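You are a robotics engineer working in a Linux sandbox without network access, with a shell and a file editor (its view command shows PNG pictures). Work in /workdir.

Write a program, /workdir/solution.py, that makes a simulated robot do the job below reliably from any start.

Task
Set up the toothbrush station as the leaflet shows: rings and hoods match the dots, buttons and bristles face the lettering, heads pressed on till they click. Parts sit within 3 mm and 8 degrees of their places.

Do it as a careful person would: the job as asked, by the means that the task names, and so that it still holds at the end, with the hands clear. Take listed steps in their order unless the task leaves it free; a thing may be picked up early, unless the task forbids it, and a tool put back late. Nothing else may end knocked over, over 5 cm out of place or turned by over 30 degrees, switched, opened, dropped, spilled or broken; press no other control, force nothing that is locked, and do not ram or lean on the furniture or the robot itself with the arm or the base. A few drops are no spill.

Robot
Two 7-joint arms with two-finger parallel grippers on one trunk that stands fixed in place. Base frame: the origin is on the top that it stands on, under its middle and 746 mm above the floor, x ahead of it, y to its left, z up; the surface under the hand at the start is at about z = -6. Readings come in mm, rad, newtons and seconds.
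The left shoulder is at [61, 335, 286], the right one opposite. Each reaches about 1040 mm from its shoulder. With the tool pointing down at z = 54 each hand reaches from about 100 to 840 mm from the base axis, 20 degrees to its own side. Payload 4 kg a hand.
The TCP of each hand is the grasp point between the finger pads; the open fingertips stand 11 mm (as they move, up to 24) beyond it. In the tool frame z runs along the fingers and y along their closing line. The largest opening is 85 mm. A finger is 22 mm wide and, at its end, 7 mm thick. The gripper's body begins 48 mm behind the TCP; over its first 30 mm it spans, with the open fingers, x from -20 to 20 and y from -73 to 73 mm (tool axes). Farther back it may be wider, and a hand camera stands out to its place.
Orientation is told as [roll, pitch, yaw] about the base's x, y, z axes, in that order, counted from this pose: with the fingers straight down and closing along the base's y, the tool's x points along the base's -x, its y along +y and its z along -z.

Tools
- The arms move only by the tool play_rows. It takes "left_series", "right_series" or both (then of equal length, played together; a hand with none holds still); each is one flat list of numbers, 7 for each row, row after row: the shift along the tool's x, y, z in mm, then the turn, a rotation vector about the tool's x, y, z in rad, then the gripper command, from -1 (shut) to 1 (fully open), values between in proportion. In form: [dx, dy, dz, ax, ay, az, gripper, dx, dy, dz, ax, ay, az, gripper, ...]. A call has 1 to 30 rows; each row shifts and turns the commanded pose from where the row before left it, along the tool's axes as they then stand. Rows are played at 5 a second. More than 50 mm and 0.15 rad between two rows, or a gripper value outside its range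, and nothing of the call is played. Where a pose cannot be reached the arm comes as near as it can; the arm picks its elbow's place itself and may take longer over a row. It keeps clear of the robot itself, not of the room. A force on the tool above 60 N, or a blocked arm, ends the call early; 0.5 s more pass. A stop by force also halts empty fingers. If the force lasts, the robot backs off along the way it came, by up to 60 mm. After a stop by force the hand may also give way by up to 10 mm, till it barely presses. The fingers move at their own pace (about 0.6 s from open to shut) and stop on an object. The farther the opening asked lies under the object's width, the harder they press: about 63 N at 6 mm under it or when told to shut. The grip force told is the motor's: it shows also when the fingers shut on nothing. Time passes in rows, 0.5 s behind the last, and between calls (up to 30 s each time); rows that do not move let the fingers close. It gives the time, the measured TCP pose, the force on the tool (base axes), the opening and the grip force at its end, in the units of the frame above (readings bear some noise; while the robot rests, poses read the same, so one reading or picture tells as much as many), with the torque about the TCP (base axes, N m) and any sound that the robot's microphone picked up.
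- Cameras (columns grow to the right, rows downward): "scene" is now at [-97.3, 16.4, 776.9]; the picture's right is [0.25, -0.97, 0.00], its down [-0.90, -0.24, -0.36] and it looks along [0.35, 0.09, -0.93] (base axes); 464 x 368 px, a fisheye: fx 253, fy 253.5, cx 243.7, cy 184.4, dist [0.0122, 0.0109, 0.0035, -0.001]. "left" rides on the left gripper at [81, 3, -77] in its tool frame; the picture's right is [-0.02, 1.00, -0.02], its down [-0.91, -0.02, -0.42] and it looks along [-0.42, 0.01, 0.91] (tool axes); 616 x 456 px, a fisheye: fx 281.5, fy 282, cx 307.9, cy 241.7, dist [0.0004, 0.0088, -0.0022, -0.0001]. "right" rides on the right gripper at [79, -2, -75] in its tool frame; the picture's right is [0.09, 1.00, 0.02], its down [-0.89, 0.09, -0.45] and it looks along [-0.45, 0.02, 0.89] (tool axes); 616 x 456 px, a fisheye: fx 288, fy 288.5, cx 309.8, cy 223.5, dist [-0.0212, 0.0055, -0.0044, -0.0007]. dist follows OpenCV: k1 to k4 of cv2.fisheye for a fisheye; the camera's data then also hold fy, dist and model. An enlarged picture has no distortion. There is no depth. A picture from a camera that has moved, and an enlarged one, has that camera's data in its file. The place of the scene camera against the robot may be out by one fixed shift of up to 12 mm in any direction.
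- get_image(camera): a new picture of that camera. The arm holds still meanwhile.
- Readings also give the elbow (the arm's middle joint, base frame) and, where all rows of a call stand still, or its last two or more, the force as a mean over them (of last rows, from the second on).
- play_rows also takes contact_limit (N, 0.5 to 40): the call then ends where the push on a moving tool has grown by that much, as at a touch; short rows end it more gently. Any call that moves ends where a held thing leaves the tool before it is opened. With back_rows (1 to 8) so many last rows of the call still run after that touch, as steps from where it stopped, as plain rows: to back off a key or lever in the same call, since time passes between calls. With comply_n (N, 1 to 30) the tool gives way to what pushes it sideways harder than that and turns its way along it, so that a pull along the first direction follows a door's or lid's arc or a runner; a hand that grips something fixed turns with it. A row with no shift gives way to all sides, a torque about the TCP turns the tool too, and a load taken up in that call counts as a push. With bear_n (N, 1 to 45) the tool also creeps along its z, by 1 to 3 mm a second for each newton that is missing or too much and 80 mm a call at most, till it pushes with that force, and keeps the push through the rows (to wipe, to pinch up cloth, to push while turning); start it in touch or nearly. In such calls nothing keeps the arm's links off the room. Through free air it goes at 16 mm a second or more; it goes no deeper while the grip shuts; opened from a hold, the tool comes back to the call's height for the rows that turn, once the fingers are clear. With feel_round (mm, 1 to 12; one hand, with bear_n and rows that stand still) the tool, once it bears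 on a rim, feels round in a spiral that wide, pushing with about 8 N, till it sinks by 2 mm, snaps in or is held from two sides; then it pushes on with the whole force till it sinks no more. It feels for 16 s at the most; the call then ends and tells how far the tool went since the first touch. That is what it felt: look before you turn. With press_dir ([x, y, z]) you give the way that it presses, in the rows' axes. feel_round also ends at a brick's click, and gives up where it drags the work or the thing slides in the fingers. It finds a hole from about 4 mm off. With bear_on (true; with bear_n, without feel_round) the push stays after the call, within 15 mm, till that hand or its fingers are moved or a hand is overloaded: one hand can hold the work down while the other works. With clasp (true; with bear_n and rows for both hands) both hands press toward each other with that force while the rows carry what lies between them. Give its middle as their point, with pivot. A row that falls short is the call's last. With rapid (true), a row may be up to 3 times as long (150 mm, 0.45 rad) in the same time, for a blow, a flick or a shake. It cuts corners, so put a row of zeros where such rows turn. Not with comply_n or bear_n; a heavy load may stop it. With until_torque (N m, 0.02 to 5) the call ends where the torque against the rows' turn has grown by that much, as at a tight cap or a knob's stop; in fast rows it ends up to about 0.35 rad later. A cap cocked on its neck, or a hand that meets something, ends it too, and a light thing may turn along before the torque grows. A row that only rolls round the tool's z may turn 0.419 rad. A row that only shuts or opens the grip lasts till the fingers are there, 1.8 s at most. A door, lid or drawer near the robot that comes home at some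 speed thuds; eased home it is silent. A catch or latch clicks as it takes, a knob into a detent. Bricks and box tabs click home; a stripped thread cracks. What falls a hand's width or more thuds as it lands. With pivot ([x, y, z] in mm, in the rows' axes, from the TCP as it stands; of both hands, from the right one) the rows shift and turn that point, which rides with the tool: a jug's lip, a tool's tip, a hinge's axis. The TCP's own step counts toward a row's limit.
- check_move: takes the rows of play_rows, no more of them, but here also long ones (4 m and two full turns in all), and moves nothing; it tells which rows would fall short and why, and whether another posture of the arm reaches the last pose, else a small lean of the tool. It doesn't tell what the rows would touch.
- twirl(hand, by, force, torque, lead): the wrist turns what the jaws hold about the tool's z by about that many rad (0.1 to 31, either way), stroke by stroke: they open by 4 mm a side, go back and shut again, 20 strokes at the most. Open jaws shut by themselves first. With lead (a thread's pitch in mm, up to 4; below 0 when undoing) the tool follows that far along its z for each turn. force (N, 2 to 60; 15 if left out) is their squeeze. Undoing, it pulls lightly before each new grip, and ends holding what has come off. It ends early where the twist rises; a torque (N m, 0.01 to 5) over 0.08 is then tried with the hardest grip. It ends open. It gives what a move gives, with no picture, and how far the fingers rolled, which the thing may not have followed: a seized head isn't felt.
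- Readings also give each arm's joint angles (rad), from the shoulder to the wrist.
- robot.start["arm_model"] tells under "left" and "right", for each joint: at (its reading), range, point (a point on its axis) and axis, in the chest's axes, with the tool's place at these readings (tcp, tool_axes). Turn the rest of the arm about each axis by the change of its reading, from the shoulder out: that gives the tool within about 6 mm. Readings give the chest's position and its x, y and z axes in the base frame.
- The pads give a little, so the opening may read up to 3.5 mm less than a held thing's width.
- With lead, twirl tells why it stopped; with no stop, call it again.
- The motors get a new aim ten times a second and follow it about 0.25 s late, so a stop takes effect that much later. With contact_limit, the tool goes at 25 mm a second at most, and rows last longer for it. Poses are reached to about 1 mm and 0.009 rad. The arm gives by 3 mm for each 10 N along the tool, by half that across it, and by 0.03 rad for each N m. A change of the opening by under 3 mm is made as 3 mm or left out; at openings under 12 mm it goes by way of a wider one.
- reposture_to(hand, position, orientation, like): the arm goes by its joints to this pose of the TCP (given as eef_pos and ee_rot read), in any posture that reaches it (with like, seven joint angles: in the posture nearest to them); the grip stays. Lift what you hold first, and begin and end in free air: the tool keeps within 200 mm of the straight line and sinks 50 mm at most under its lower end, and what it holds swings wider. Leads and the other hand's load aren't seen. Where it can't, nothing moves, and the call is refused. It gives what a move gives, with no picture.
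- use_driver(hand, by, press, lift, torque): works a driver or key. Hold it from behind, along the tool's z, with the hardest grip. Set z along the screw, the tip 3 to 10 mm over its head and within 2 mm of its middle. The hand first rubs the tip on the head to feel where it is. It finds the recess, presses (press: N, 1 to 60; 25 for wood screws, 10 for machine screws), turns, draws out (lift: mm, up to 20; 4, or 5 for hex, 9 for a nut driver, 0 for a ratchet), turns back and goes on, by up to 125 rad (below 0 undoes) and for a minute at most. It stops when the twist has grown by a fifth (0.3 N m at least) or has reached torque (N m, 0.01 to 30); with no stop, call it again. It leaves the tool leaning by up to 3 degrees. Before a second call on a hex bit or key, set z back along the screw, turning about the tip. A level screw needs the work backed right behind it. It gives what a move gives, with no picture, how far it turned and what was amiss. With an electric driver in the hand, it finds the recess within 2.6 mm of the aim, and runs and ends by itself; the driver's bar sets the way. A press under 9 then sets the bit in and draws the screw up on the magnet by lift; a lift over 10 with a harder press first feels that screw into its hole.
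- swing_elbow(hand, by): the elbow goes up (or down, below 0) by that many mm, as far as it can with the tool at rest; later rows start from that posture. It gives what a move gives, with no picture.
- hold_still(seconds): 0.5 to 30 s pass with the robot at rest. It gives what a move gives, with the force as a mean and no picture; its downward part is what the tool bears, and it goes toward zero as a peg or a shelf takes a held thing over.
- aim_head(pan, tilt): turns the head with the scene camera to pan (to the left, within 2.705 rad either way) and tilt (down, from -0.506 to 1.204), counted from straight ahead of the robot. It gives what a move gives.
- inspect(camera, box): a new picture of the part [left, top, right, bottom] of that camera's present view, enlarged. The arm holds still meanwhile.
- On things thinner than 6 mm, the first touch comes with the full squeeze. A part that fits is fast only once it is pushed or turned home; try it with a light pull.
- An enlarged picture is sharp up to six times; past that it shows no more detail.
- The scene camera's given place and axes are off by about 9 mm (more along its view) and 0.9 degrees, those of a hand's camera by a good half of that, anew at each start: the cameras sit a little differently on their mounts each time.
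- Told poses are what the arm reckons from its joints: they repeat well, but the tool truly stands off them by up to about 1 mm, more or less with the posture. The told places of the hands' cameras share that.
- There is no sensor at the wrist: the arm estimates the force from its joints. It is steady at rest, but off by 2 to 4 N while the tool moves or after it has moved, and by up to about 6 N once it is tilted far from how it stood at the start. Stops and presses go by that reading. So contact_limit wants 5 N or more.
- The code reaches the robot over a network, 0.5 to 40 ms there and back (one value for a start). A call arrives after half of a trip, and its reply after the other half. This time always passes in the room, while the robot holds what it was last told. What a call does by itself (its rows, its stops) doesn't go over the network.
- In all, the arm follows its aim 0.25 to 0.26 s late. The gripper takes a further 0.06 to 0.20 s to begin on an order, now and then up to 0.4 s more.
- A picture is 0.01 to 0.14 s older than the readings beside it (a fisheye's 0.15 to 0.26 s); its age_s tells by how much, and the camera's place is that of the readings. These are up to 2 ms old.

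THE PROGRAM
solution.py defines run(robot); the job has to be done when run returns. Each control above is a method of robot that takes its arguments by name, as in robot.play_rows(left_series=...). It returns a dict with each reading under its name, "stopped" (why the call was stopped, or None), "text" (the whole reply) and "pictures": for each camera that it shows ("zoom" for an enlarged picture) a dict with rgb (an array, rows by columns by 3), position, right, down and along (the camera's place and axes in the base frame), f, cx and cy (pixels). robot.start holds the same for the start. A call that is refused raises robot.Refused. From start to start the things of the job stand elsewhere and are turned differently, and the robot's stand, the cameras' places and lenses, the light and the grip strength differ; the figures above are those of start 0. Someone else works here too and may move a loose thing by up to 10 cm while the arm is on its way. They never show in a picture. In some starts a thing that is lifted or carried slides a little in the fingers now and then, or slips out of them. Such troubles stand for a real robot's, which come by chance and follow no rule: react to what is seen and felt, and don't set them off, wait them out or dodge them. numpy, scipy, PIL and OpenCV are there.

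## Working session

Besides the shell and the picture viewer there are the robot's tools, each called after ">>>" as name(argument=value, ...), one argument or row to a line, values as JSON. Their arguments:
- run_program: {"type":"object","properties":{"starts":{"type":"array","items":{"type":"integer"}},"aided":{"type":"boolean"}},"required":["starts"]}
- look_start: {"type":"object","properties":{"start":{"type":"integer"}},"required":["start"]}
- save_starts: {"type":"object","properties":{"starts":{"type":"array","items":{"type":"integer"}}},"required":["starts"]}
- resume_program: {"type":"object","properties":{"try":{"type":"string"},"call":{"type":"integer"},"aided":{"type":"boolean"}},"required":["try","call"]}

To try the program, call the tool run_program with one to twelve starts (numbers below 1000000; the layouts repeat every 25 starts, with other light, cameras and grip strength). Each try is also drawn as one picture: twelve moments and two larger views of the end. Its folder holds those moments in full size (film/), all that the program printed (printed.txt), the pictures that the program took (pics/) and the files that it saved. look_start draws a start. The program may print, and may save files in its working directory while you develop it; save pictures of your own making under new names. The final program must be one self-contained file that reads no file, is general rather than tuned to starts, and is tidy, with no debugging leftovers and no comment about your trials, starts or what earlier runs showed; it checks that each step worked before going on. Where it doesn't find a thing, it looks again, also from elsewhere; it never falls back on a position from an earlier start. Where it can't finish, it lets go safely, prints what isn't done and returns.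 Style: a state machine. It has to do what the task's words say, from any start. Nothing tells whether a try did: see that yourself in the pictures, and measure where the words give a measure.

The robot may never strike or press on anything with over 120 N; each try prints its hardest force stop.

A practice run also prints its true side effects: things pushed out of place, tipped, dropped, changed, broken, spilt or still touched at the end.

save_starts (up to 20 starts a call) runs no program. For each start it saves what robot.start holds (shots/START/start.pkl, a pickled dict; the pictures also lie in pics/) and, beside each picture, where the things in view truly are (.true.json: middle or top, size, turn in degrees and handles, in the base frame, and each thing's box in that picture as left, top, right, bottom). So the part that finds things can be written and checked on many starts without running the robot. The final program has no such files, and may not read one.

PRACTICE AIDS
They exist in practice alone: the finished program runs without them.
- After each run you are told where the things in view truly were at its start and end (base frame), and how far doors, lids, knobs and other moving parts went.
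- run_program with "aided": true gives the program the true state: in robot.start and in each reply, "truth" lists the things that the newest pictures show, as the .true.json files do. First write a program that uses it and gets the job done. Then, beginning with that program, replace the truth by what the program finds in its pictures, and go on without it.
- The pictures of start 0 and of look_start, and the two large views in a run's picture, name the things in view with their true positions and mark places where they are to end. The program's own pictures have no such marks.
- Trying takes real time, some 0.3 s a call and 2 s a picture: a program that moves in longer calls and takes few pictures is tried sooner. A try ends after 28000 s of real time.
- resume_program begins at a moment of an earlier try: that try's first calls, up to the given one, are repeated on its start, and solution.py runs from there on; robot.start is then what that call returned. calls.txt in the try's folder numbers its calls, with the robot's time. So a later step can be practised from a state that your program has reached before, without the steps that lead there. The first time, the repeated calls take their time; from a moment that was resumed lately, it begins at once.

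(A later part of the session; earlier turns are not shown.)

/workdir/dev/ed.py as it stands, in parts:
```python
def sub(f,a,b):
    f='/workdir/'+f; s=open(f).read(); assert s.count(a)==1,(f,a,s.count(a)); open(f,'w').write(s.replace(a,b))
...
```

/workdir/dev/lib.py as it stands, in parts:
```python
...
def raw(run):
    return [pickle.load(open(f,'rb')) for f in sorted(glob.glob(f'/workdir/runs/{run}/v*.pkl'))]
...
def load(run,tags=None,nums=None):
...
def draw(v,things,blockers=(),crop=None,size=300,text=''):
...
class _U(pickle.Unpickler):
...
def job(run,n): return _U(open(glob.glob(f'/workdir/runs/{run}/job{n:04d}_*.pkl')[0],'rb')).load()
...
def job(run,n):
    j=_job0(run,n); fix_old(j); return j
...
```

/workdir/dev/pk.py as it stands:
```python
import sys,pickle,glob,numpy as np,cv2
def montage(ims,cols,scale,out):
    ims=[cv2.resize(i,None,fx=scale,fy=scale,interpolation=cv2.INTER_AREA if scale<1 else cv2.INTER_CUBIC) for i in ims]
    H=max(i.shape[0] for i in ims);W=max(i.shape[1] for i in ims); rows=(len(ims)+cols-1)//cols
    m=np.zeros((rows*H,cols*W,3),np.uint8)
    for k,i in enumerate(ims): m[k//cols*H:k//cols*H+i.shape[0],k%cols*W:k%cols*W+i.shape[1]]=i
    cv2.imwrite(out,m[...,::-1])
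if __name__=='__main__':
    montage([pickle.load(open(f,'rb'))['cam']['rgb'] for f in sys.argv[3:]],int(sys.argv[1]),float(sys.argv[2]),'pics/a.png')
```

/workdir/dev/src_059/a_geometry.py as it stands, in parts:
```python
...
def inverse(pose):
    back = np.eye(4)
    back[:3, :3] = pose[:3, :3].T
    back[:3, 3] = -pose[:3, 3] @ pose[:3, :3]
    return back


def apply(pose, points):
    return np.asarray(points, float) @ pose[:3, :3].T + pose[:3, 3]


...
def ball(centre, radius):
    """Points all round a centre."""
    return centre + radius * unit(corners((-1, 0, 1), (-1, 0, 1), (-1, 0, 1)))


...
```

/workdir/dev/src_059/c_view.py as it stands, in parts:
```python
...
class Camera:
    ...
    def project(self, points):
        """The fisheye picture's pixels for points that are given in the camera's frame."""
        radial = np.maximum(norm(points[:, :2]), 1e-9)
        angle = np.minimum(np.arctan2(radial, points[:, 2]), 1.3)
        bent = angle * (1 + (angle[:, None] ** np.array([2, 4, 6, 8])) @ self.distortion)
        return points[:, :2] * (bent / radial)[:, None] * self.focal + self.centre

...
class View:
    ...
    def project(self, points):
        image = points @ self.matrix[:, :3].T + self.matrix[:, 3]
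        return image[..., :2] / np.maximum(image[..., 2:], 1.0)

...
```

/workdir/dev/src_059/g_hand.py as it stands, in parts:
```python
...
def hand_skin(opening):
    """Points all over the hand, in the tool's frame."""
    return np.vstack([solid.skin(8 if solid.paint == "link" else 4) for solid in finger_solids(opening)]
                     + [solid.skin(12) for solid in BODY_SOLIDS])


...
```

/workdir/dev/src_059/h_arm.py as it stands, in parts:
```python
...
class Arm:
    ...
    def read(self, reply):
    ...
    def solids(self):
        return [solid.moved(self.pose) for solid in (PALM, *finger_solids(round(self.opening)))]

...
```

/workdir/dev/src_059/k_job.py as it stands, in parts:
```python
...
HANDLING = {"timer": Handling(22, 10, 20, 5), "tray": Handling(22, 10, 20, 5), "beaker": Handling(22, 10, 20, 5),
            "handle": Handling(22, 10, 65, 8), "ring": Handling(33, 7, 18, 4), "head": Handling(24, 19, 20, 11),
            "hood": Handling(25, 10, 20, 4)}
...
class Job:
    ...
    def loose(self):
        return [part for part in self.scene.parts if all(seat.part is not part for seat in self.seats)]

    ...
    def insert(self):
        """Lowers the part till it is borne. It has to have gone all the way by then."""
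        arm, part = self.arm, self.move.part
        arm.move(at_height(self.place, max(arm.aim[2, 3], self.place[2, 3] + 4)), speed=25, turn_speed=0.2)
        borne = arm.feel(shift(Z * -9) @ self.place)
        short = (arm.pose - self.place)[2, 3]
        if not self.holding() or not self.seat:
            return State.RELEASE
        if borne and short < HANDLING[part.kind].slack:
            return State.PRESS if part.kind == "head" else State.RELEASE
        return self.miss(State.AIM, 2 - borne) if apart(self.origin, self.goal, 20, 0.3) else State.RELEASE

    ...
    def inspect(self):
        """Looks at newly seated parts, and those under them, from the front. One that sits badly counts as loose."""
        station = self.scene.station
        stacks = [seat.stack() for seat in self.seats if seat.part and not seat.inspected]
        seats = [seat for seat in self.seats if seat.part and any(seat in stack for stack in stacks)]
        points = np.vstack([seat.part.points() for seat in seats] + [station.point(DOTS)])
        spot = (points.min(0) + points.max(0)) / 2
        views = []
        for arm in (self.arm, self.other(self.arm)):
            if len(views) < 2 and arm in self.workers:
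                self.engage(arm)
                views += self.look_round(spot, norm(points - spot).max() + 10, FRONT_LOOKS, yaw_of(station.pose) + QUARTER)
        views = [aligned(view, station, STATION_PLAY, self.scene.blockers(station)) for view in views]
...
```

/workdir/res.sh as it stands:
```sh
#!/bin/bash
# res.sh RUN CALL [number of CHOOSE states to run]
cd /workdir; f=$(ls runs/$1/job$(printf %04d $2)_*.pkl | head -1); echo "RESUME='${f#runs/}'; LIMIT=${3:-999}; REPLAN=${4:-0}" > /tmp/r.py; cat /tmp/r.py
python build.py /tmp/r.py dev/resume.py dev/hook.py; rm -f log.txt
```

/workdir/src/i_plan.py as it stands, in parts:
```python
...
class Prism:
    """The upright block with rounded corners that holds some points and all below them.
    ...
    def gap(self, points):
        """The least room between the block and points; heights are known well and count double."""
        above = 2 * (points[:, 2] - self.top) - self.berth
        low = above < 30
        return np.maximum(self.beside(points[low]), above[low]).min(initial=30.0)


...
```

```bash
cd /workdir/dev && cat > t74.py <<'E'
exec(open('lib.py').read())
j=_U(open('../runs/059_start101/job1017_CHOOSE.pkl','rb')).load(); sc=j.scene
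g=[p for p in sc.parts if str(p)=='green hood'][0]; print(g.middle)
ims=[]
for run,nums in (('059_start101',[1017,1021,1024]),('060_start101',[1024,1027,1031,1035,1076])):
  for v in load(run,nums=nums):
    ims.append(draw(v,[g],crop=ball(g.middle,130),size=290,text=f'{run[:3]} {v.number}'))
cv2.imwrite('/tmp/a.png',np.vstack([np.hstack(ims[:4]),np.hstack(ims[4:8])])[...,::-1])
E
python t74.py; grep -n "heard" ../runs/060_start101/log.txt | cut -c1-220; sed -n '1015,1024p' ../runs/060_start101/calls.txt | cut -c1-200; head -5 ../runs/060_start101/calls.txt | cut -c1-200
```

```text
[ 297.9  -182.72  214.86]
1015 1682.0 s play_rows
1016 1684.8 s play_rows
1017 1684.8 s inspect
1018 1708.1 s play_rows
1019 1710.8 s reposture_to
1020 1712.6 s play_rows
1021 1712.6 s inspect
1022 1714.0 s play_rows
1023 1715.9 s play_rows
1024 1715.9 s inspect
1 1.1 s aim_head
2 1.1 s get_image
3 1.1 s inspect
4 1.2 s inspect
5 1.2 s inspect
```

View /tmp/a.png

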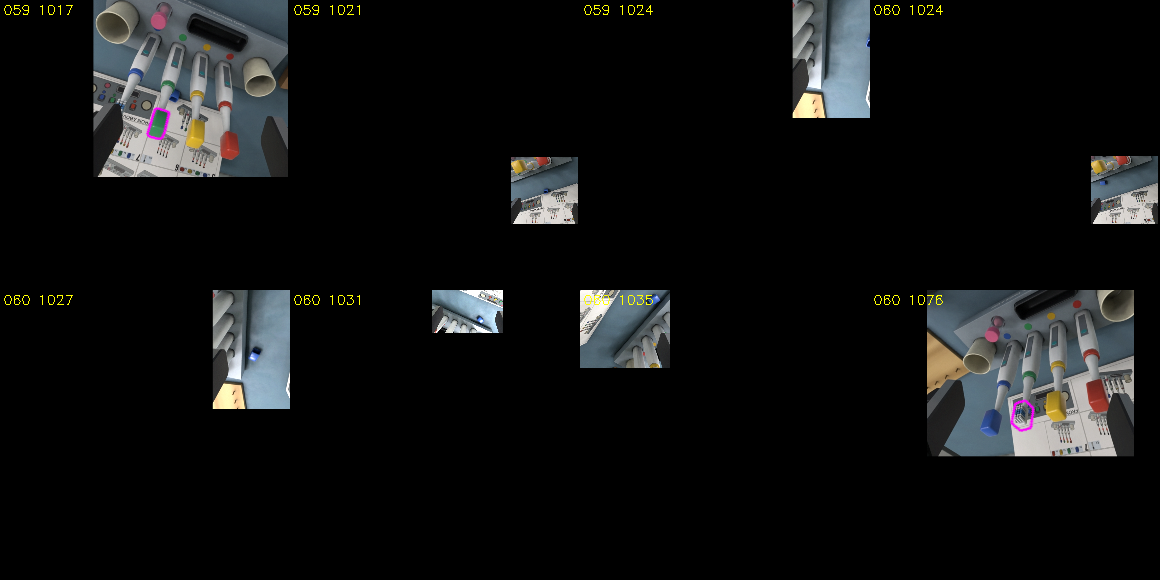

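```bash
cd /workdir/dev && cat > t74.py <<'E'
exec(open('lib.py').read())
j=_U(open('../runs/059_start101/job1017_CHOOSE.pkl','rb')).load(); sc=j.scene
g=[p for p in sc.parts if str(p)=='green hood'][0]
ims=[]
for v in load('060_start101',nums=[1021,1024,1035,1037,1048,1066,1067,1072]):
    ims.append(draw(v,[g],size=290,text=f'{v.number}'))
cv2.imwrite('/tmp/a.png',np.vstack([np.hstack(ims[:4]),np.hstack(ims[4:8])])[...,::-1])
j=job('060_start101',1035) if 0 else _U(open(glob.glob('../runs/060_start101/job1035_APP*')[0],'rb')).load()
m=j.move; pts=apply(m.pick,hand_skin(m.opening))
for t in j.scene.parts:
    if t.kind in('hood','head'): print(t,t.middle,min(Prism(s.points).gap(pts) for s in t.solids()), apply(inverse(m.pick),t.middle))
E
python t74.py; sed -n '/def arc/,/def feel/p' ../src/h_arm.py | head -120
```

```text
head [ 305.53 -133.97  186.57] 30.0 [-142.15  -85.88 -128.78]
head [ 290.73 -233.5   186.57] 24.953060125866735 [-108.82    8.64 -137.67]
head [ 299.15 -183.09  186.57] 30.0 [-124.92  -39.67 -133.38]
head [313.91 -84.26 186.57] 30.0 [-157.95 -133.56 -124.57]
green hood [ 297.9  -182.72  214.86] 30.0 [-133.71  -39.3  -160.3 ]
yellow hood [ 303.58 -133.35  214.86] 30.0 [-151.65  -85.4  -155.49]
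red hood [313.19 -83.38 214.86] 30.0 [-166.54 -133.89 -151.54]
blue hood [ 351.35 -257.32    7.18] 6.8551431653137875 [ 1.45 -0.02 17.86]
    def arc(self, goal, least=0):
        """Poses at travel height, from above the tool to above a goal, that keep every joint in its range."""
        start, goal = (at_height(pose, TRAVEL_Z) if self.overhead(pose) is None else self.overhead(pose)
                       for pose in (self.aim, goal))
        first, last = self.posture(start, strict=False), self.posture(goal, strict=False)
        change = last - first
        way = abs(change[0]) * max(norm(self.wrist(pose)[:2]) for pose in (start, goal))
        angle = max(abs(change[6] - change[0]), abs(change[4]))
        count = max(least, way / 40, norm((goal - start)[:3, 3]) / 35, angle / 0.12)
        return [at_height(self.reached(posture), TRAVEL_Z) for posture in np.linspace(first, last, int(count) + 2)]

    def rows(self, poses, speed, turn_speed):
        """Rows that lead from the commanded pose through poses in straight lines."""
        rows, last = [], self.aim
        for pose in poses:
            way, twist = pose[:3, 3] - last[:3, 3], rotvec(inverse(last) @ pose)
            count = int(max(norm(way) / speed, norm(twist) / turn_speed) / ROW_TIME + 0.999)
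            for index in range(count):
                axes = (last @ turn(twist * index / count))[:3, :3]
                rows.append([*(way @ axes / count), *(twist / count)])
            last = pose
        return rows

    def series(self, rows):
        command = np.clip(2 * self.asked / FULL_OPENING - 1, -1, 1)
        return {f"{self.name}_series": [float(value) for row in rows for value in (*row, command)]}

    def play(self, rows, goal, **options):
        """Plays rows that end at goal. Returns whether the tool got there."""
        for first in range(0, len(rows), 30):
            reply = self.robot.play_rows(**self.series(rows[first:first + 30]), **options)
            self.read(reply)
            if reply["stopped"] or "out of reach" in self.text:
                self.aim = self.pose
                return False
        arrived = norm((goal - self.pose)[:3, 3]) < 30 + norm(self.force)
        self.aim = goal if arrived else self.pose
        return arrived

    def move(self, *poses, speed=240.0, turn_speed=0.73, settle=0):
        if not self.play(self.rows(poses, speed, turn_speed) + [np.zeros(6)] * settle, poses[-1]):
            raise Halted(self.text)

    def back_off(self):
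        """Takes the hand away from the mast or the arm's own column, and brings the elbow up again."""
        away = min(((self.aim[:3, 3] - post) * (1, 1, 0) for post in (self.shoulder, X * -40)), key=norm)
        goal = shift(20 * (unit(away) + Z)) @ self.aim
        self.play(self.rows([goal], 150, 0.3), goal)
        self.raise_elbow()

    def raise_elbow(self):
        with contextlib.suppress(self.robot.Refused):
            self.read(self.robot.swing_elbow(hand=self.name, by=200))

    def feel(self, pose):
```

View /tmp/a.png

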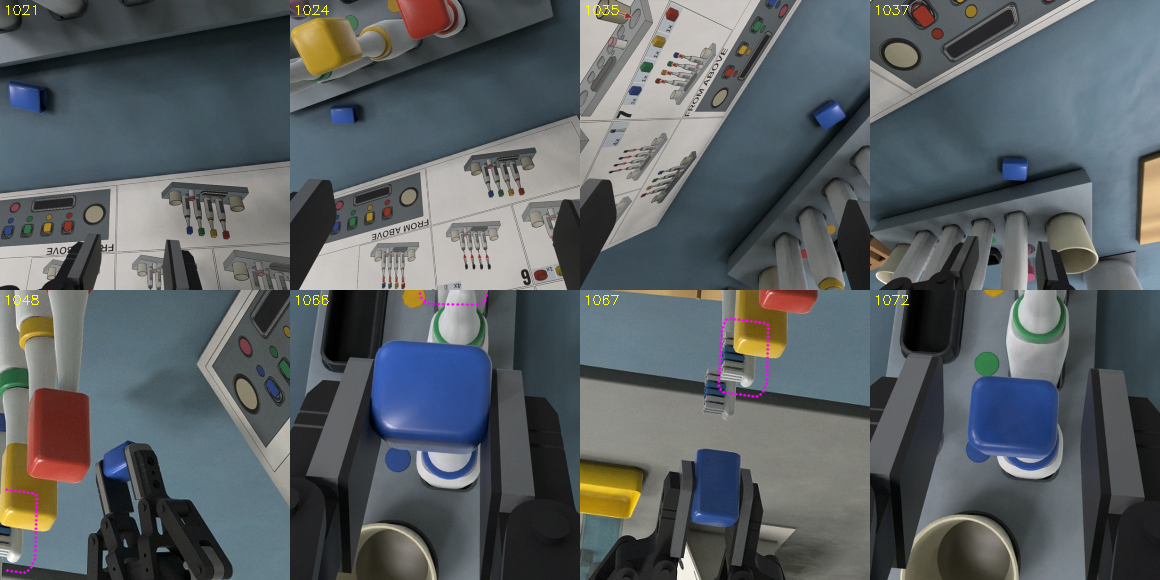

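```bash
cd /workdir && sed -n '932p;972p;992p;1010p' runs/060_start101/calls.txt; python - <<'E'
import cv2,numpy as np
a=[cv2.imread(f'/workdir/runs/060_start101/film/{n}') for n in ('10_1580s.png','11_1824s.png')]
print(a[0].shape)
cv2.imwrite('/tmp/a.png',np.hstack([cv2.resize(x,(600,int(600*x.shape[0]/x.shape[1]))) for x in a]))
E
cd dev && python - <<'E'
exec(open('lib.py').read())
a=load('059_start101',nums=[1021])[0]; b=load('060_start101',nums=[1024])[0]
print(a.eye,b.eye, b.project(np.array([[298,-183,215.]])), b.raw.shape)
E
```

```text
932 1549.3 s play_rows
972 1617.0 s inspect
992 1645.9 s inspect
1010 1669.5 s inspect
(400, 640, 3)
[325.09 -67.1  365.13] [324.99 -67.21 365.23] [[-88.99 172.07]] (616, 616, 3)
```

```bash
cd /workdir && printf 'def run(robot):\n    robot.hold_still(seconds=0.5)\n' > solution.py
```

```text
(no output)
```

>>> resume_program(
  try="059_start101",
  call=1017,
)

```text
start 101: the program ran to its end; ended at 1686 s after 1 calls; force stops 0; side effects: none; picture: runs/061_start101/film.png
truly, at the start (base frame, mm): toothbrush handle middle [320.0, 260.0, 85.0], turned 82.0 degrees; red ring middle [362.0, -560.0, 2.0], turned -165.0 degrees; red hood middle [388.0, -364.0, 12.0], turned 164.0 degrees; toothbrush handle middle [312.0, 204.0, 85.0], turned 28.0 degrees; toothbrush handle middle [305.0, 148.0, 85.0], turned -5.0 degrees; green hood middle [389.0, -228.0, 12.0], turned -145.0 degrees; toothbrush handle middle [297.0, 92.0, 85.0], turned 82.0 degrees; blue ring middle [394.0, -425.0, 2.0], turned -150.0 degrees; blue hood middle [199.0, -358.0, 12.0], turned 49.0 degrees; rinsing beaker middle [437.0, 271.0, 37.0], turned -148.0 degrees; rinsing beaker middle [390.0, 73.0, 37.0],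 turned -105.0 degrees; floss tray middle [409.0, -485.0, 15.0], turned -158.0 degrees; sand timer middle [411.0, 176.0, 34.0], turned -159.0 degrees; brush head middle [277.0, -417.0, 47.0], turned -78.0 degrees; brush head middle [270.0, -446.0, 47.0], turned -102.0 degrees; brush head middle [249.0, -503.0, 47.0], turned -88.0 degrees
truly, at the end (base frame, mm): toothbrush handle middle [316.0, -84.0, 91.0], turned -98.0 degrees; red ring middle [316.0, -84.0, 143.0], turned -82.0 degrees; red hood middle [312.0, -84.0, 215.0], turned 81.0 degrees; toothbrush handle middle [309.0, -135.0, 91.0], turned -99.0 degrees; yellow ring middle [308.0, -134.0, 143.0], turned 179.0 degrees; yellow hood middle [304.0, -134.0, 214.0], turned -98.0 degrees; toothbrush handle middle [293.0, -234.0, 91.0], turned -98.0 degrees; green ring middle [301.0, -184.0, 143.0], turned -24.0 degrees; green hood middle [-29.0, -64.0, 12.0], turned -36.0 degrees; toothbrush handle middle [300.0, -184.0, 91.0], turned -100.0 degrees; blue ring middle [293.0, -235.0, 143.0], turned -99.0 degrees; blue hood middle [352.0, -258.0, 7.0], turned -118.0 degrees; rinsing beaker middle [298.0, -21.0, 49.0], turned 173.0 degrees; rinsing beaker middle [256.0, -289.0, 49.0], turned -84.0 degrees; floss tray middle [244.0, -120.0, 27.0], turned -99.0 degrees; sand timer middle [230.0, -221.0, 46.0], turned 177.0 degrees
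```

```bash
cd /workdir && python - <<'E'
import sys; sys.path.insert(0,'dev')
from ed import *
sub('src/k_job.py','''        """Looks at newly seated parts, and those under them, from the front. One that sits badly counts as loose."""''','''        """Looks from the front at newly seated parts and at the brushes so far. A part that sits badly counts as loose."""''')
sub('src/k_job.py','''if seat.part and not seat.inspected]
        seats =''','''if seat.part and (seat.below or not seat.inspected)]
        seats =''')
E
./seg.sh 059_start103 935 1010 200; echo; ./seg.sh 057_start45 195 240 200; echo; ./seg.sh 059_start105 725 745 200;  ./res.sh 059_start101 1017
```

```text
#936  * track handle True [-0.1 0.5 0.0] -0.3° [0.8 0.5] 
#938  * track handle True [-0.0 0.4 0.3] -11.6° [0.6 0.4] 
#946 #947  * aim handle foot [0.6 1.7 2.1] rot [-0.4 1.8 -1.1] [0.7 0.6] goal [ 0.7 -0.4 -0.1]
 * insert handle [-0.8 -1.1 18.6 ] AIM clicks 0
!! insert -> AIM #949 handle []
#951 #952  * aim handle foot [ 0.0 -0.0 0.3] rot [0.0 0.1 0.0] [0.7 0.6] goal [ 0.4 -0.3 -0.2]
 * insert handle [-1.0 -1.6 18.2] AIM clicks 0
!! insert -> AIM #954 handle []
#956 #957  * aim handle foot [0.1 0.0 0.1] rot [ 0.1 -0.0 0.1 ] [0.7 0.6] goal [-0.1 -1.9 -0.1]
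 * insert handle [-1.6 -1.5 18.0] AIM clicks 0
!! insert -> AIM #959 handle []
#961 #962  * aim handle foot [ 0.0 -0. -0.1] rot [ 0.0 -0.2 -0.0] [0.7 0.7] goal [ 0.3 1.3 -0.1]
 * insert handle [-1.5 -2.1 19.3] AIM clicks 0
!! insert -> AIM #964 handle []
#966 #967  * aim handle foot [ 0.9 0.1 -0.1] rot [ 0.0 -0.4 -0.2] [0.7 0.7 ] goal [-0.4 -3.2 -0.1]
 * insert handle [ 0.1 0.1 20. ] AIM clicks 0
!! insert -> AIM #969 handle []
#971 #972  * aim handle foot [ 0.2 -0.5 0.0] rot [ 0.2 -0.2 -0.0] [0.7 0.7] goal [ 0.6 2.5 -0.2 ]
 * insert handle [-0.2 0.3 20.2] CARRY clicks 0
#979 #980  * aim handle foot [-3.2 -1.1 -0.9] rot [ 0.2 -0.6 0.4] [0.7 0.6] goal [163.3 373.7 -11.1]
 * insert handle [-0.0 0.9 -0.7] RELEASE clicks 0
#985  * track handle True [ 0.2 -6.8 -0.0] 0.0° [0.7 0.6] 
#989 #992 #995 #998 #1001 #1005 #1008 
#202 #203  * aim beaker foot [-1.0 0.2 0.0] rot [-0.2 0.4 0.6] [0.8 0.8] goal [ 0.4 -0.5 -0.0]
 * insert beaker [ 0.0 -0.7 -6.6 ] AIM clicks 0
!! insert -> AIM #205 beaker []
#207 #208  * aim beaker foot [0. 0. 0.] rot [0. 0. 0.] [0.5 0.6] goal [-0.8 -1.3 -0.0]
 * insert beaker [ 0.1 0.2 -6.8] AIM clicks 0
!! insert -> AIM #210 beaker []
#212 #213  * aim beaker foot [0. 0. 0.] rot [0. 0. 0.] [0.5 0.5] goal [-2.1 -2.4 -0.1]
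 * insert beaker [ 0.6 1.3 -6.9] CARRY clicks 0
#219 #220  * aim beaker foot [0. 0. 0.] rot [0. 0. 0.] [0.4 0.3 ] goal [-138.5 -53.5 -11.9]
 * insert beaker [-1.5 0.4 -7.7] RELEASE clicks 0
#224  * track beaker True [-3.0 0.4 -0.1] -0.0° [0.8 0.4] 
== #224 beaker left cost 7.5 tilt 0.0 0.0 w 53.4 68 grasp [ 0. 0. 75.3] (146.9 80.4 -5.1 | 15.0° lean 0.2°) cpu 0.7
#226  * track beaker True [ 0.6 -1.2 -0.1] 0.0° [0.8 0.5] 
#228  * track beaker True [-0.0 0.5 -0.4 ] 0.0° [0.8 0.6] 
#236 #237  * aim beaker foot [-0.3 -0.3 0.0] rot [-0.3 -0.1 -0. ] [0.8 0.8] goal [ 0.7 0.4 -0.1]
 * insert beaker [ 0.3 0.2 -5.6] AIM clicks 0
!! insert -> AIM #239 beaker []

#730 #731  * aim green hood foot [ 2.2 0.4 -1.8] rot [-0.0 8.6 -0.0] [0.8 0.1] goal [ 0.1 -0.4 0.0]
 * insert green hood [ 0.4 0.5 12.0] AIM clicks 0
!! insert -> AIM #733 green hood []
#735 #736  * aim green hood foot [-0.7 0.0 0.1 ] rot [ 0.0 -1.1 0.0] [0.9 0.2] goal [ 0.1 -0.8 -0.0]
 * insert green hood [ 0.8 1.0 -0.3] RELEASE clicks 0
#741  * track green hood True [ 0.5 0.5 -0.1] 0.4° [0.8 0.9] 
== #741 yellow hood right cost 11.8 tilt 0.5 0.5 w 21.3 35 grasp [ 6.2 0. 27.5] (213.8 -359.2 -6.2 | -1.6° lean 0.0°) cpu 0.1
#745  * track yellow hood True [-1.7 -0.0 -0. ] -0.6° [0.8 0.5 ] 
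RESUME='059_start101/job1017_CHOOSE.pkl'; LIMIT=999; REPLAN=0
```

>>> resume_program(
  try="059_start101",
  call=1017,
)

```text
start 101: the program ran to its end; ended at 2073 s after 327 calls; force stops 0; side effects: none; picture: runs/062_start101/film.png
truly, at the start (base frame, mm): toothbrush handle middle [320.0, 260.0, 85.0], turned 82.0 degrees; red ring middle [362.0, -560.0, 2.0], turned -165.0 degrees; red hood middle [388.0, -364.0, 12.0], turned 164.0 degrees; toothbrush handle middle [312.0, 204.0, 85.0], turned 28.0 degrees; toothbrush handle middle [305.0, 148.0, 85.0], turned -5.0 degrees; green hood middle [389.0, -228.0, 12.0], turned -145.0 degrees; toothbrush handle middle [297.0, 92.0, 85.0], turned 82.0 degrees; blue ring middle [394.0, -425.0, 2.0], turned -150.0 degrees; blue hood middle [199.0, -358.0, 12.0], turned 49.0 degrees; rinsing beaker middle [437.0, 271.0, 37.0], turned -148.0 degrees; rinsing beaker middle [390.0, 73.0, 37.0], turned -105.0 degrees; floss tray middle [409.0, -485.0, 15.0], turned -158.0 degrees; sand timer middle [411.0, 176.0, 34.0], turned -159.0 degrees; brush head middle [277.0, -417.0, 47.0], turned -78.0 degrees; brush head middle [270.0, -446.0, 47.0], turned -102.0 degrees; brush head middle [249.0, -503.0, 47.0], turned -88.0 degrees
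truly, at the end (base frame, mm): toothbrush handle middle [316.0, -84.0, 91.0], turned -98.0 degrees; red ring middle [316.0, -84.0, 143.0], turned -82.0 degrees; red hood middle [312.0, -84.0, 215.0], turned 81.0 degrees; toothbrush handle middle [309.0, -135.0, 91.0], turned -99.0 degrees; yellow hood middle [304.0, -134.0, 214.0], turned -98.0 degrees; toothbrush handle middle [293.0, -234.0, 91.0], turned -98.0 degrees; green ring middle [301.0, -184.0, 143.0], turned -24.0 degrees; green hood middle [-29.0, -64.0, 12.0], turned -36.0 degrees; toothbrush handle middle [300.0, -184.0, 91.0], turned -100.0 degrees; blue ring middle [293.0, -234.0, 143.0], turned -99.0 degrees; blue hood middle [288.0, -232.0, 214.0], turned -98.0 degrees; rinsing beaker middle [298.0, -21.0, 49.0], turned 173.0 degrees; rinsing beaker middle [256.0, -289.0, 49.0], turned -84.0 degrees; floss tray middle [244.0, -120.0, 27.0], turned -99.0 degrees; sand timer middle [230.0, -221.0, 46.0], turned 177.0 degrees; brush head middle [306.0, -134.0, 187.0], turned -99.0 degrees
Not in place: green hood
```

```bash
cd /workdir && ./seg.sh 059_start103 880 940 200; ./seg.sh 059_start103 1008 1040 200; grep -E "^   #(94[0-2]) " runs/059_start103/log.txt | cut -c1-150; echo; ./seg.sh 057_start45 239 275 160; grep -E "^   #(19[6-8]|20[4-6]|23[89]|24[3-5]) " runs/057_start45/log.txt | cut -c1-150; sed -n '/def feel/,/def look/p' src/h_arm.py
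```

```text
#881  * examine [('(191.0 36.7 10.0 | 37.2° lean 89.9°)', '')] rack (256.7 267.1 -2.3 | 79.6° lean 0.0°)
== #881 handle DETOUR !! right cost 25.2 tilt 0.0 0.0 w 26.9 41 grasp [-13.7 -0.0 97.4] (191.0 36.7 10.0 | 37.2° lean 89.9°) cpu 55.9
#886  * track handle True [ 0.3 -0.6 0.2] 0.4° [0.7 0.9] 
#888  * track handle True [ 0.3 -0.5 0.3] 3.3° [0.7 0.9] 
#896 #897  * aim handle foot [-0.5 0.6 -1.3] rot [-0. 0.2 0.3] [0.7 0.7] goal [0. 0. 0.]
 * insert handle [-0.2 0.1 1.4] RELEASE clicks 0
#902  * track handle True [ 8.8 0.9 -0.0] -1.3° [0.7 0.6] 
#908 #912 #916 #920 #924 #928 #932  * examine [('(157.6 175.6 9.8 | 179.5° lean 90.0°)', '')] rack (256.7 267.1 -2.3 | 79.6° lean 0.0°)
== #932 handle left cost 15.0 tilt 0.7 0.8 w 26.9 41 grasp [-12.2 -0.0 106.3] (157.6 175.6 9.8 | 179.5° lean 90.0°) cpu 0.2
#936  * track handle True [-0.1 0.5 0.0] -0.3° [0.8 0.5] 
#938  * track handle True [-0.0 0.4 0.3] -11.6° [0.6 0.4] 
#1008 #1012  * examine [('(470.1 372.7 -2.5 | 179.8° lean 0.1°)', '')] rack (256.7 267.1 -2.3 | 79.6° lean 0.0°)
== #1012 handle left cost 11.0 tilt 0.0 0.0 w 26.9 41 grasp [ -0. -0. 110.2] (470.1 372.7 -2.5 | 179.8° lean 0.1°) cpu 0.6
#1016  * track handle True [ 0.0 -0.5 -0.0] 0.0° [0.8 0.7] 
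#1018  * track handle True [-0.3 -0.3 -0.0] 0.0° [0.9 0.8 ] 
#1026 #1027  * aim handle foot [-0.6 0.0 0.1] rot [-0.0 -0.4 0. ] [0.8 0.7] goal [ 0.2 -0.0 -0.1]
 * insert handle [ 0.4 -0.0 -0.1] RELEASE clicks 0
#1032  * track handle True [ 0.3 0.2 -0.0] 0.0° [0.8 0.9] 
#1036 #1040  * inspect handle OK [-0.0 -0.5 -0. ] -0.1° lean 0.0° [0.8 0.9] 
 * inspect handle OK [ 1.5 0.2 -0. ] -1.0° lean 0.0° [0.8 0.9] 
 * inspect handle OK [ 1.4 -0.5 0. ] -0.2° lean 0.0° [0.8 0.9] 
 * inspect handle OK [1.4 0.0 0. ] 0.0° lean 0.0° [0.9 0.9] 
== #1040 blue ring right cost 10.8 tilt 0.0 0.0 w 19.9 34 grasp [ 0. 0. 26.1] (323.5 -556.9 -2.3 | 0.0° lean 0.0°) cpu 0.9
   #940 1746.9 play 6 {'contact_limit': 8} l [155.3, 69.4, 21.7] [0.017, -0.775, 1.532] F [1.5, -2.6, 0.4] Tz 0.26 o 41.7 0.0 q [1.4, 1.0, -0.0, 1.7, 
   #941 1748.5 play 1  l [154.9, 70.2, 22.7] [0.012, -0.775, 1.536] F [2.2, -2.0, 2.8] Tz 0.31 o 24.5 20.6 q [1.4, 1.0, -0.0, 1.7, 0.2, 1.2, 0.1]   
   #942 1749.8 play 4  l [154.7, 69.5, 51.9] [0.014, -0.771, 1.536] F [0.9, -0.8, -1.9] Tz 0.03 o 24.5 20.4 q [1.4, 0.9, -0.0, 1.7, 0.2, 1.3, 0.1]   

 * insert beaker [ 0.3 0.2 -5.6] AIM clicks 0
!! insert -> AIM #239 beaker []
#241 #242  * aim beaker foot [0. 0. 0.] rot [0. 0. 0.] [0.4 0.7] goal [ 1.8 -0.5 -0.1]
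 * insert beaker [ 0.1 0.8 -6.0] RELEASE clicks 0
#247  * track beaker True [ 0.0 0.7 -0.5] -0.0° [0.8 0.9] 
#251 #254  * inspect beaker OK [0.0 0.1 0. ] -0.0° lean 0.0° [0.8 0.8 ] 
 * inspect beaker OK [1.0 0.2 0. ] -0.0° lean 0.0° [0.8 0.8] 
#258 #262 #266 #270 #274    #196 304.6 play 7 {'contact_limit': 8} l [181.4, 214.9, 68.0] [-0.007, -0.649, 1.316] F [0.7, -0.8, 1.1] Tz 0.01 o 67.5 0.1 q [1.0, 0.7, -0.4, 2.3,
   #197 305.7 play 1  l [181.9, 215.6, 68.0] [0.0, -0.658, 1.312] F [0.8, 0.2, 0.7] Tz -0.03 o 52.8 17.2 q [1.0, 0.7, -0.4, 2.3, 0.6, 1.0, -0.2]   
   #198 307.0 play 4  l [181.1, 215.0, 98.6] [0.0, -0.653, 1.311] F [0.8, -1.2, 0.1] Tz -0.34 o 52.8 17.8 q [1.0, 0.6, -0.5, 2.3, 0.6, 1.0, -0.1]   
   #204 313.3 play 1  l [283.8, 128.8, 121.8] [-0.016, -0.654, 0.623] F [1.9, -0.1, 0.7] Tz -0.07 o 52.8 17.5 q [0.9, 0.6, -0.6, 2.3, 1.0, 1.1, 0.2]  
   #205 316.0 play 11 {'contact_limit': 8} l [283.6, 128.4, 72.9] [-0.014, -0.658, 0.621] F [0.8, -0.5, 7.9] Tz 0.04 o 51.8 17.1 q [1.0, 0.7, -0.5, 2.
   #206 317.5 play 5  l [283.6, 128.8, 121.9] [-0.016, -0.655, 0.623] F [0.5, -0.3, 0.0] Tz -0.2 o 51.8 16.8 q [0.9, 0.6, -0.6, 2.3, 1.0, 1.1, 0.2]   
   #238 358.2 play 1  l [288.7, 134.3, 123.9] [-0.003, 0.006, 2.442] F [1.0, -0.9, 1.0] Tz 0.06 o 52.5 18.0 q [0.5, 0.3, -0.3, 2.2, 0.2, 0.6, -0.2]   
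   #239 360.9 play 11 {'contact_limit': 8} l [289.7, 133.5, 77.0] [-0.005, 0.009, 2.443] F [0.5, 0.3, 8.0] Tz 0.1 o 52.5 17.9 q [0.5, 0.4, -0.2, 2.3, 
   #243 364.1 play 1  l [289.9, 133.4, 124.6] [-0.005, 0.005, 2.442] F [3.1, 0.5, 0.6] Tz -0.22 o 52.5 17.6 q [0.5, 0.3, -0.3, 2.2, 0.2, 0.6, -0.2]   
   #244 367.0 play 11 {'contact_limit': 8} l [290.6, 133.1, 76.6] [-0.005, 0.005, 2.442] F [0.9, 1.0, 2.7] Tz 0.02 o 52.5 17.7 q [0.5, 0.4, -0.2, 2.3,
   #245 368.1 play 1  l [290.6, 133.1, 76.5] [-0.005, 0.005, 2.442] F [1.2, 0.5, 1.8] Tz 0.02 o 61.1 0.1 q [0.5, 0.4, -0.2, 2.3, 0.2, 0.4, -0.3]   
    def feel(self, pose):
        """Goes straight down toward a pose. Returns whether it was stopped on the way, as by a touch."""
        if self.play(self.rows([pose], 25, 0.3), pose, contact_limit=8):
            return False
        self.aim = at_height(pose, self.pose[2, 3])
        return True

    def bear(self, force):
        """Goes down till the tool presses with about that force."""
        for _ in range(3):
            if self.force[2] < force - 6:
                self.move(shift(Z * -GIVE * (force - self.force[2])) @ self.aim, speed=15)

    def ease(self):
        """Takes the pressure off the tool."""
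        self.move(at_height(self.aim, self.pose[2, 3]), speed=30)

    def grip(self, opening):
        self.asked = opening
        self.play([np.zeros(6)], self.aim)

    def swing(self, pose, posture=None, splits=3):
        """Goes to a pose by the joints, which brings the elbow up. A way that is refused is halved."""
        posture = self.posture(pose, strict=False) if posture is None else posture
        angles = Rotation.from_matrix(pose[:3, :3] @ TOLD_ZERO).as_euler("xyz")
        try:
            reply = self.robot.reposture_to(hand=self.name, position=(pose[:3, 3] - self.camera.bias).tolist(),
                                            orientation=angles.tolist(), like=(posture * self.senses).tolist())
        except self.robot.Refused:
            if not splits:
                raise
            halfway = (self.joints + posture) / 2
            self.swing(at_height(self.reached(halfway), (self.aim + pose)[2, 3] / 2), halfway, splits - 1)
            self.swing(pose, posture, splits - 1)
        else:
            self.read(reply)
            self.aim = self.pose if reply["stopped"] else pose
            if reply["stopped"]:
                raise Halted(self.text)

    def manages(self, poses):
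        """Whether rows would get the tool through these poses."""
        rows = self.rows(poses[::-(len(poses) // 30 + 1)][::-1], 1e4, 20)
        return not rows or "fall short" not in self.robot.check_move(**self.series(rows))["text"]

    def follow(self, poses, loaded=False):
        """Goes along a way. Where the upper arm stands upright, rows let the elbow wander: an empty hand swings then."""
        postures = np.array([self.posture(pose, strict=False) for pose in (self.aim, *poses)])
        wanders = (np.abs(self.joints - postures[0]).max() > 0.4
                   or (postures[:, 1].min() < 0.15 and np.ptp(postures[:, 0]) > 0.1))
        if not self.manages(poses) if loaded else wanders:
            height = max(TRAVEL_Z, *(pose[2, 3] for pose in poses))
            self.move(at_height(poses[0], height))
            with contextlib.suppress(self.robot.Refused):
                self.swing(at_height(poses[-1], height))
            poses = [*(at_height(pose, height) for pose in self.arc(poses[-1])), poses[-1]]
        self.move(*poses, settle=2)

    def viewpoint(self, target, distance, azimuth, tilt):
        """The tool's pose at which the camera looks straight at a target from that far."""
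        pose = hand_pose((0, 0, 0), azimuth, tilt)
        lens = pose @ self.mount
        return shift(target - lens[:3, 2] * distance - lens[:3, 3]) @ pose

    def before_lens(self, points):
        return apply(inverse(self.pose @ self.mount @ self.camera.correction), points)

    def faces(self, point):
        """Whether a point lies well within the camera's field."""
        right, down, _ = unit(self.before_lens(point))
        return abs(right) < 0.64 and abs(down) < 0.5

    def solids(self):
        return [solid.moved(self.pose) for solid in (PALM, *finger_solids(round(self.opening)))]

    def look(self, points):
```

```bash
cd /workdir && python - <<'E'
import sys; sys.path.insert(0,'dev')
from ed import *
sub('src/k_job.py','''        """Lowers the part till it is borne. It has to have gone all the way by then."""''','''        """Lowers the part till it is borne, or a well's floor slides it in the fingers. It has to have gone all the way."""''')
sub('src/k_job.py','''        if borne and short < HANDLING''','''        if (borne or not self.seat.below) and short < HANDLING''')
E
python build.py dev/hook.py; rm -f log.txt; rm -rf dev/src_063; cp -r src dev/src_063
```

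```text
(no output)
```

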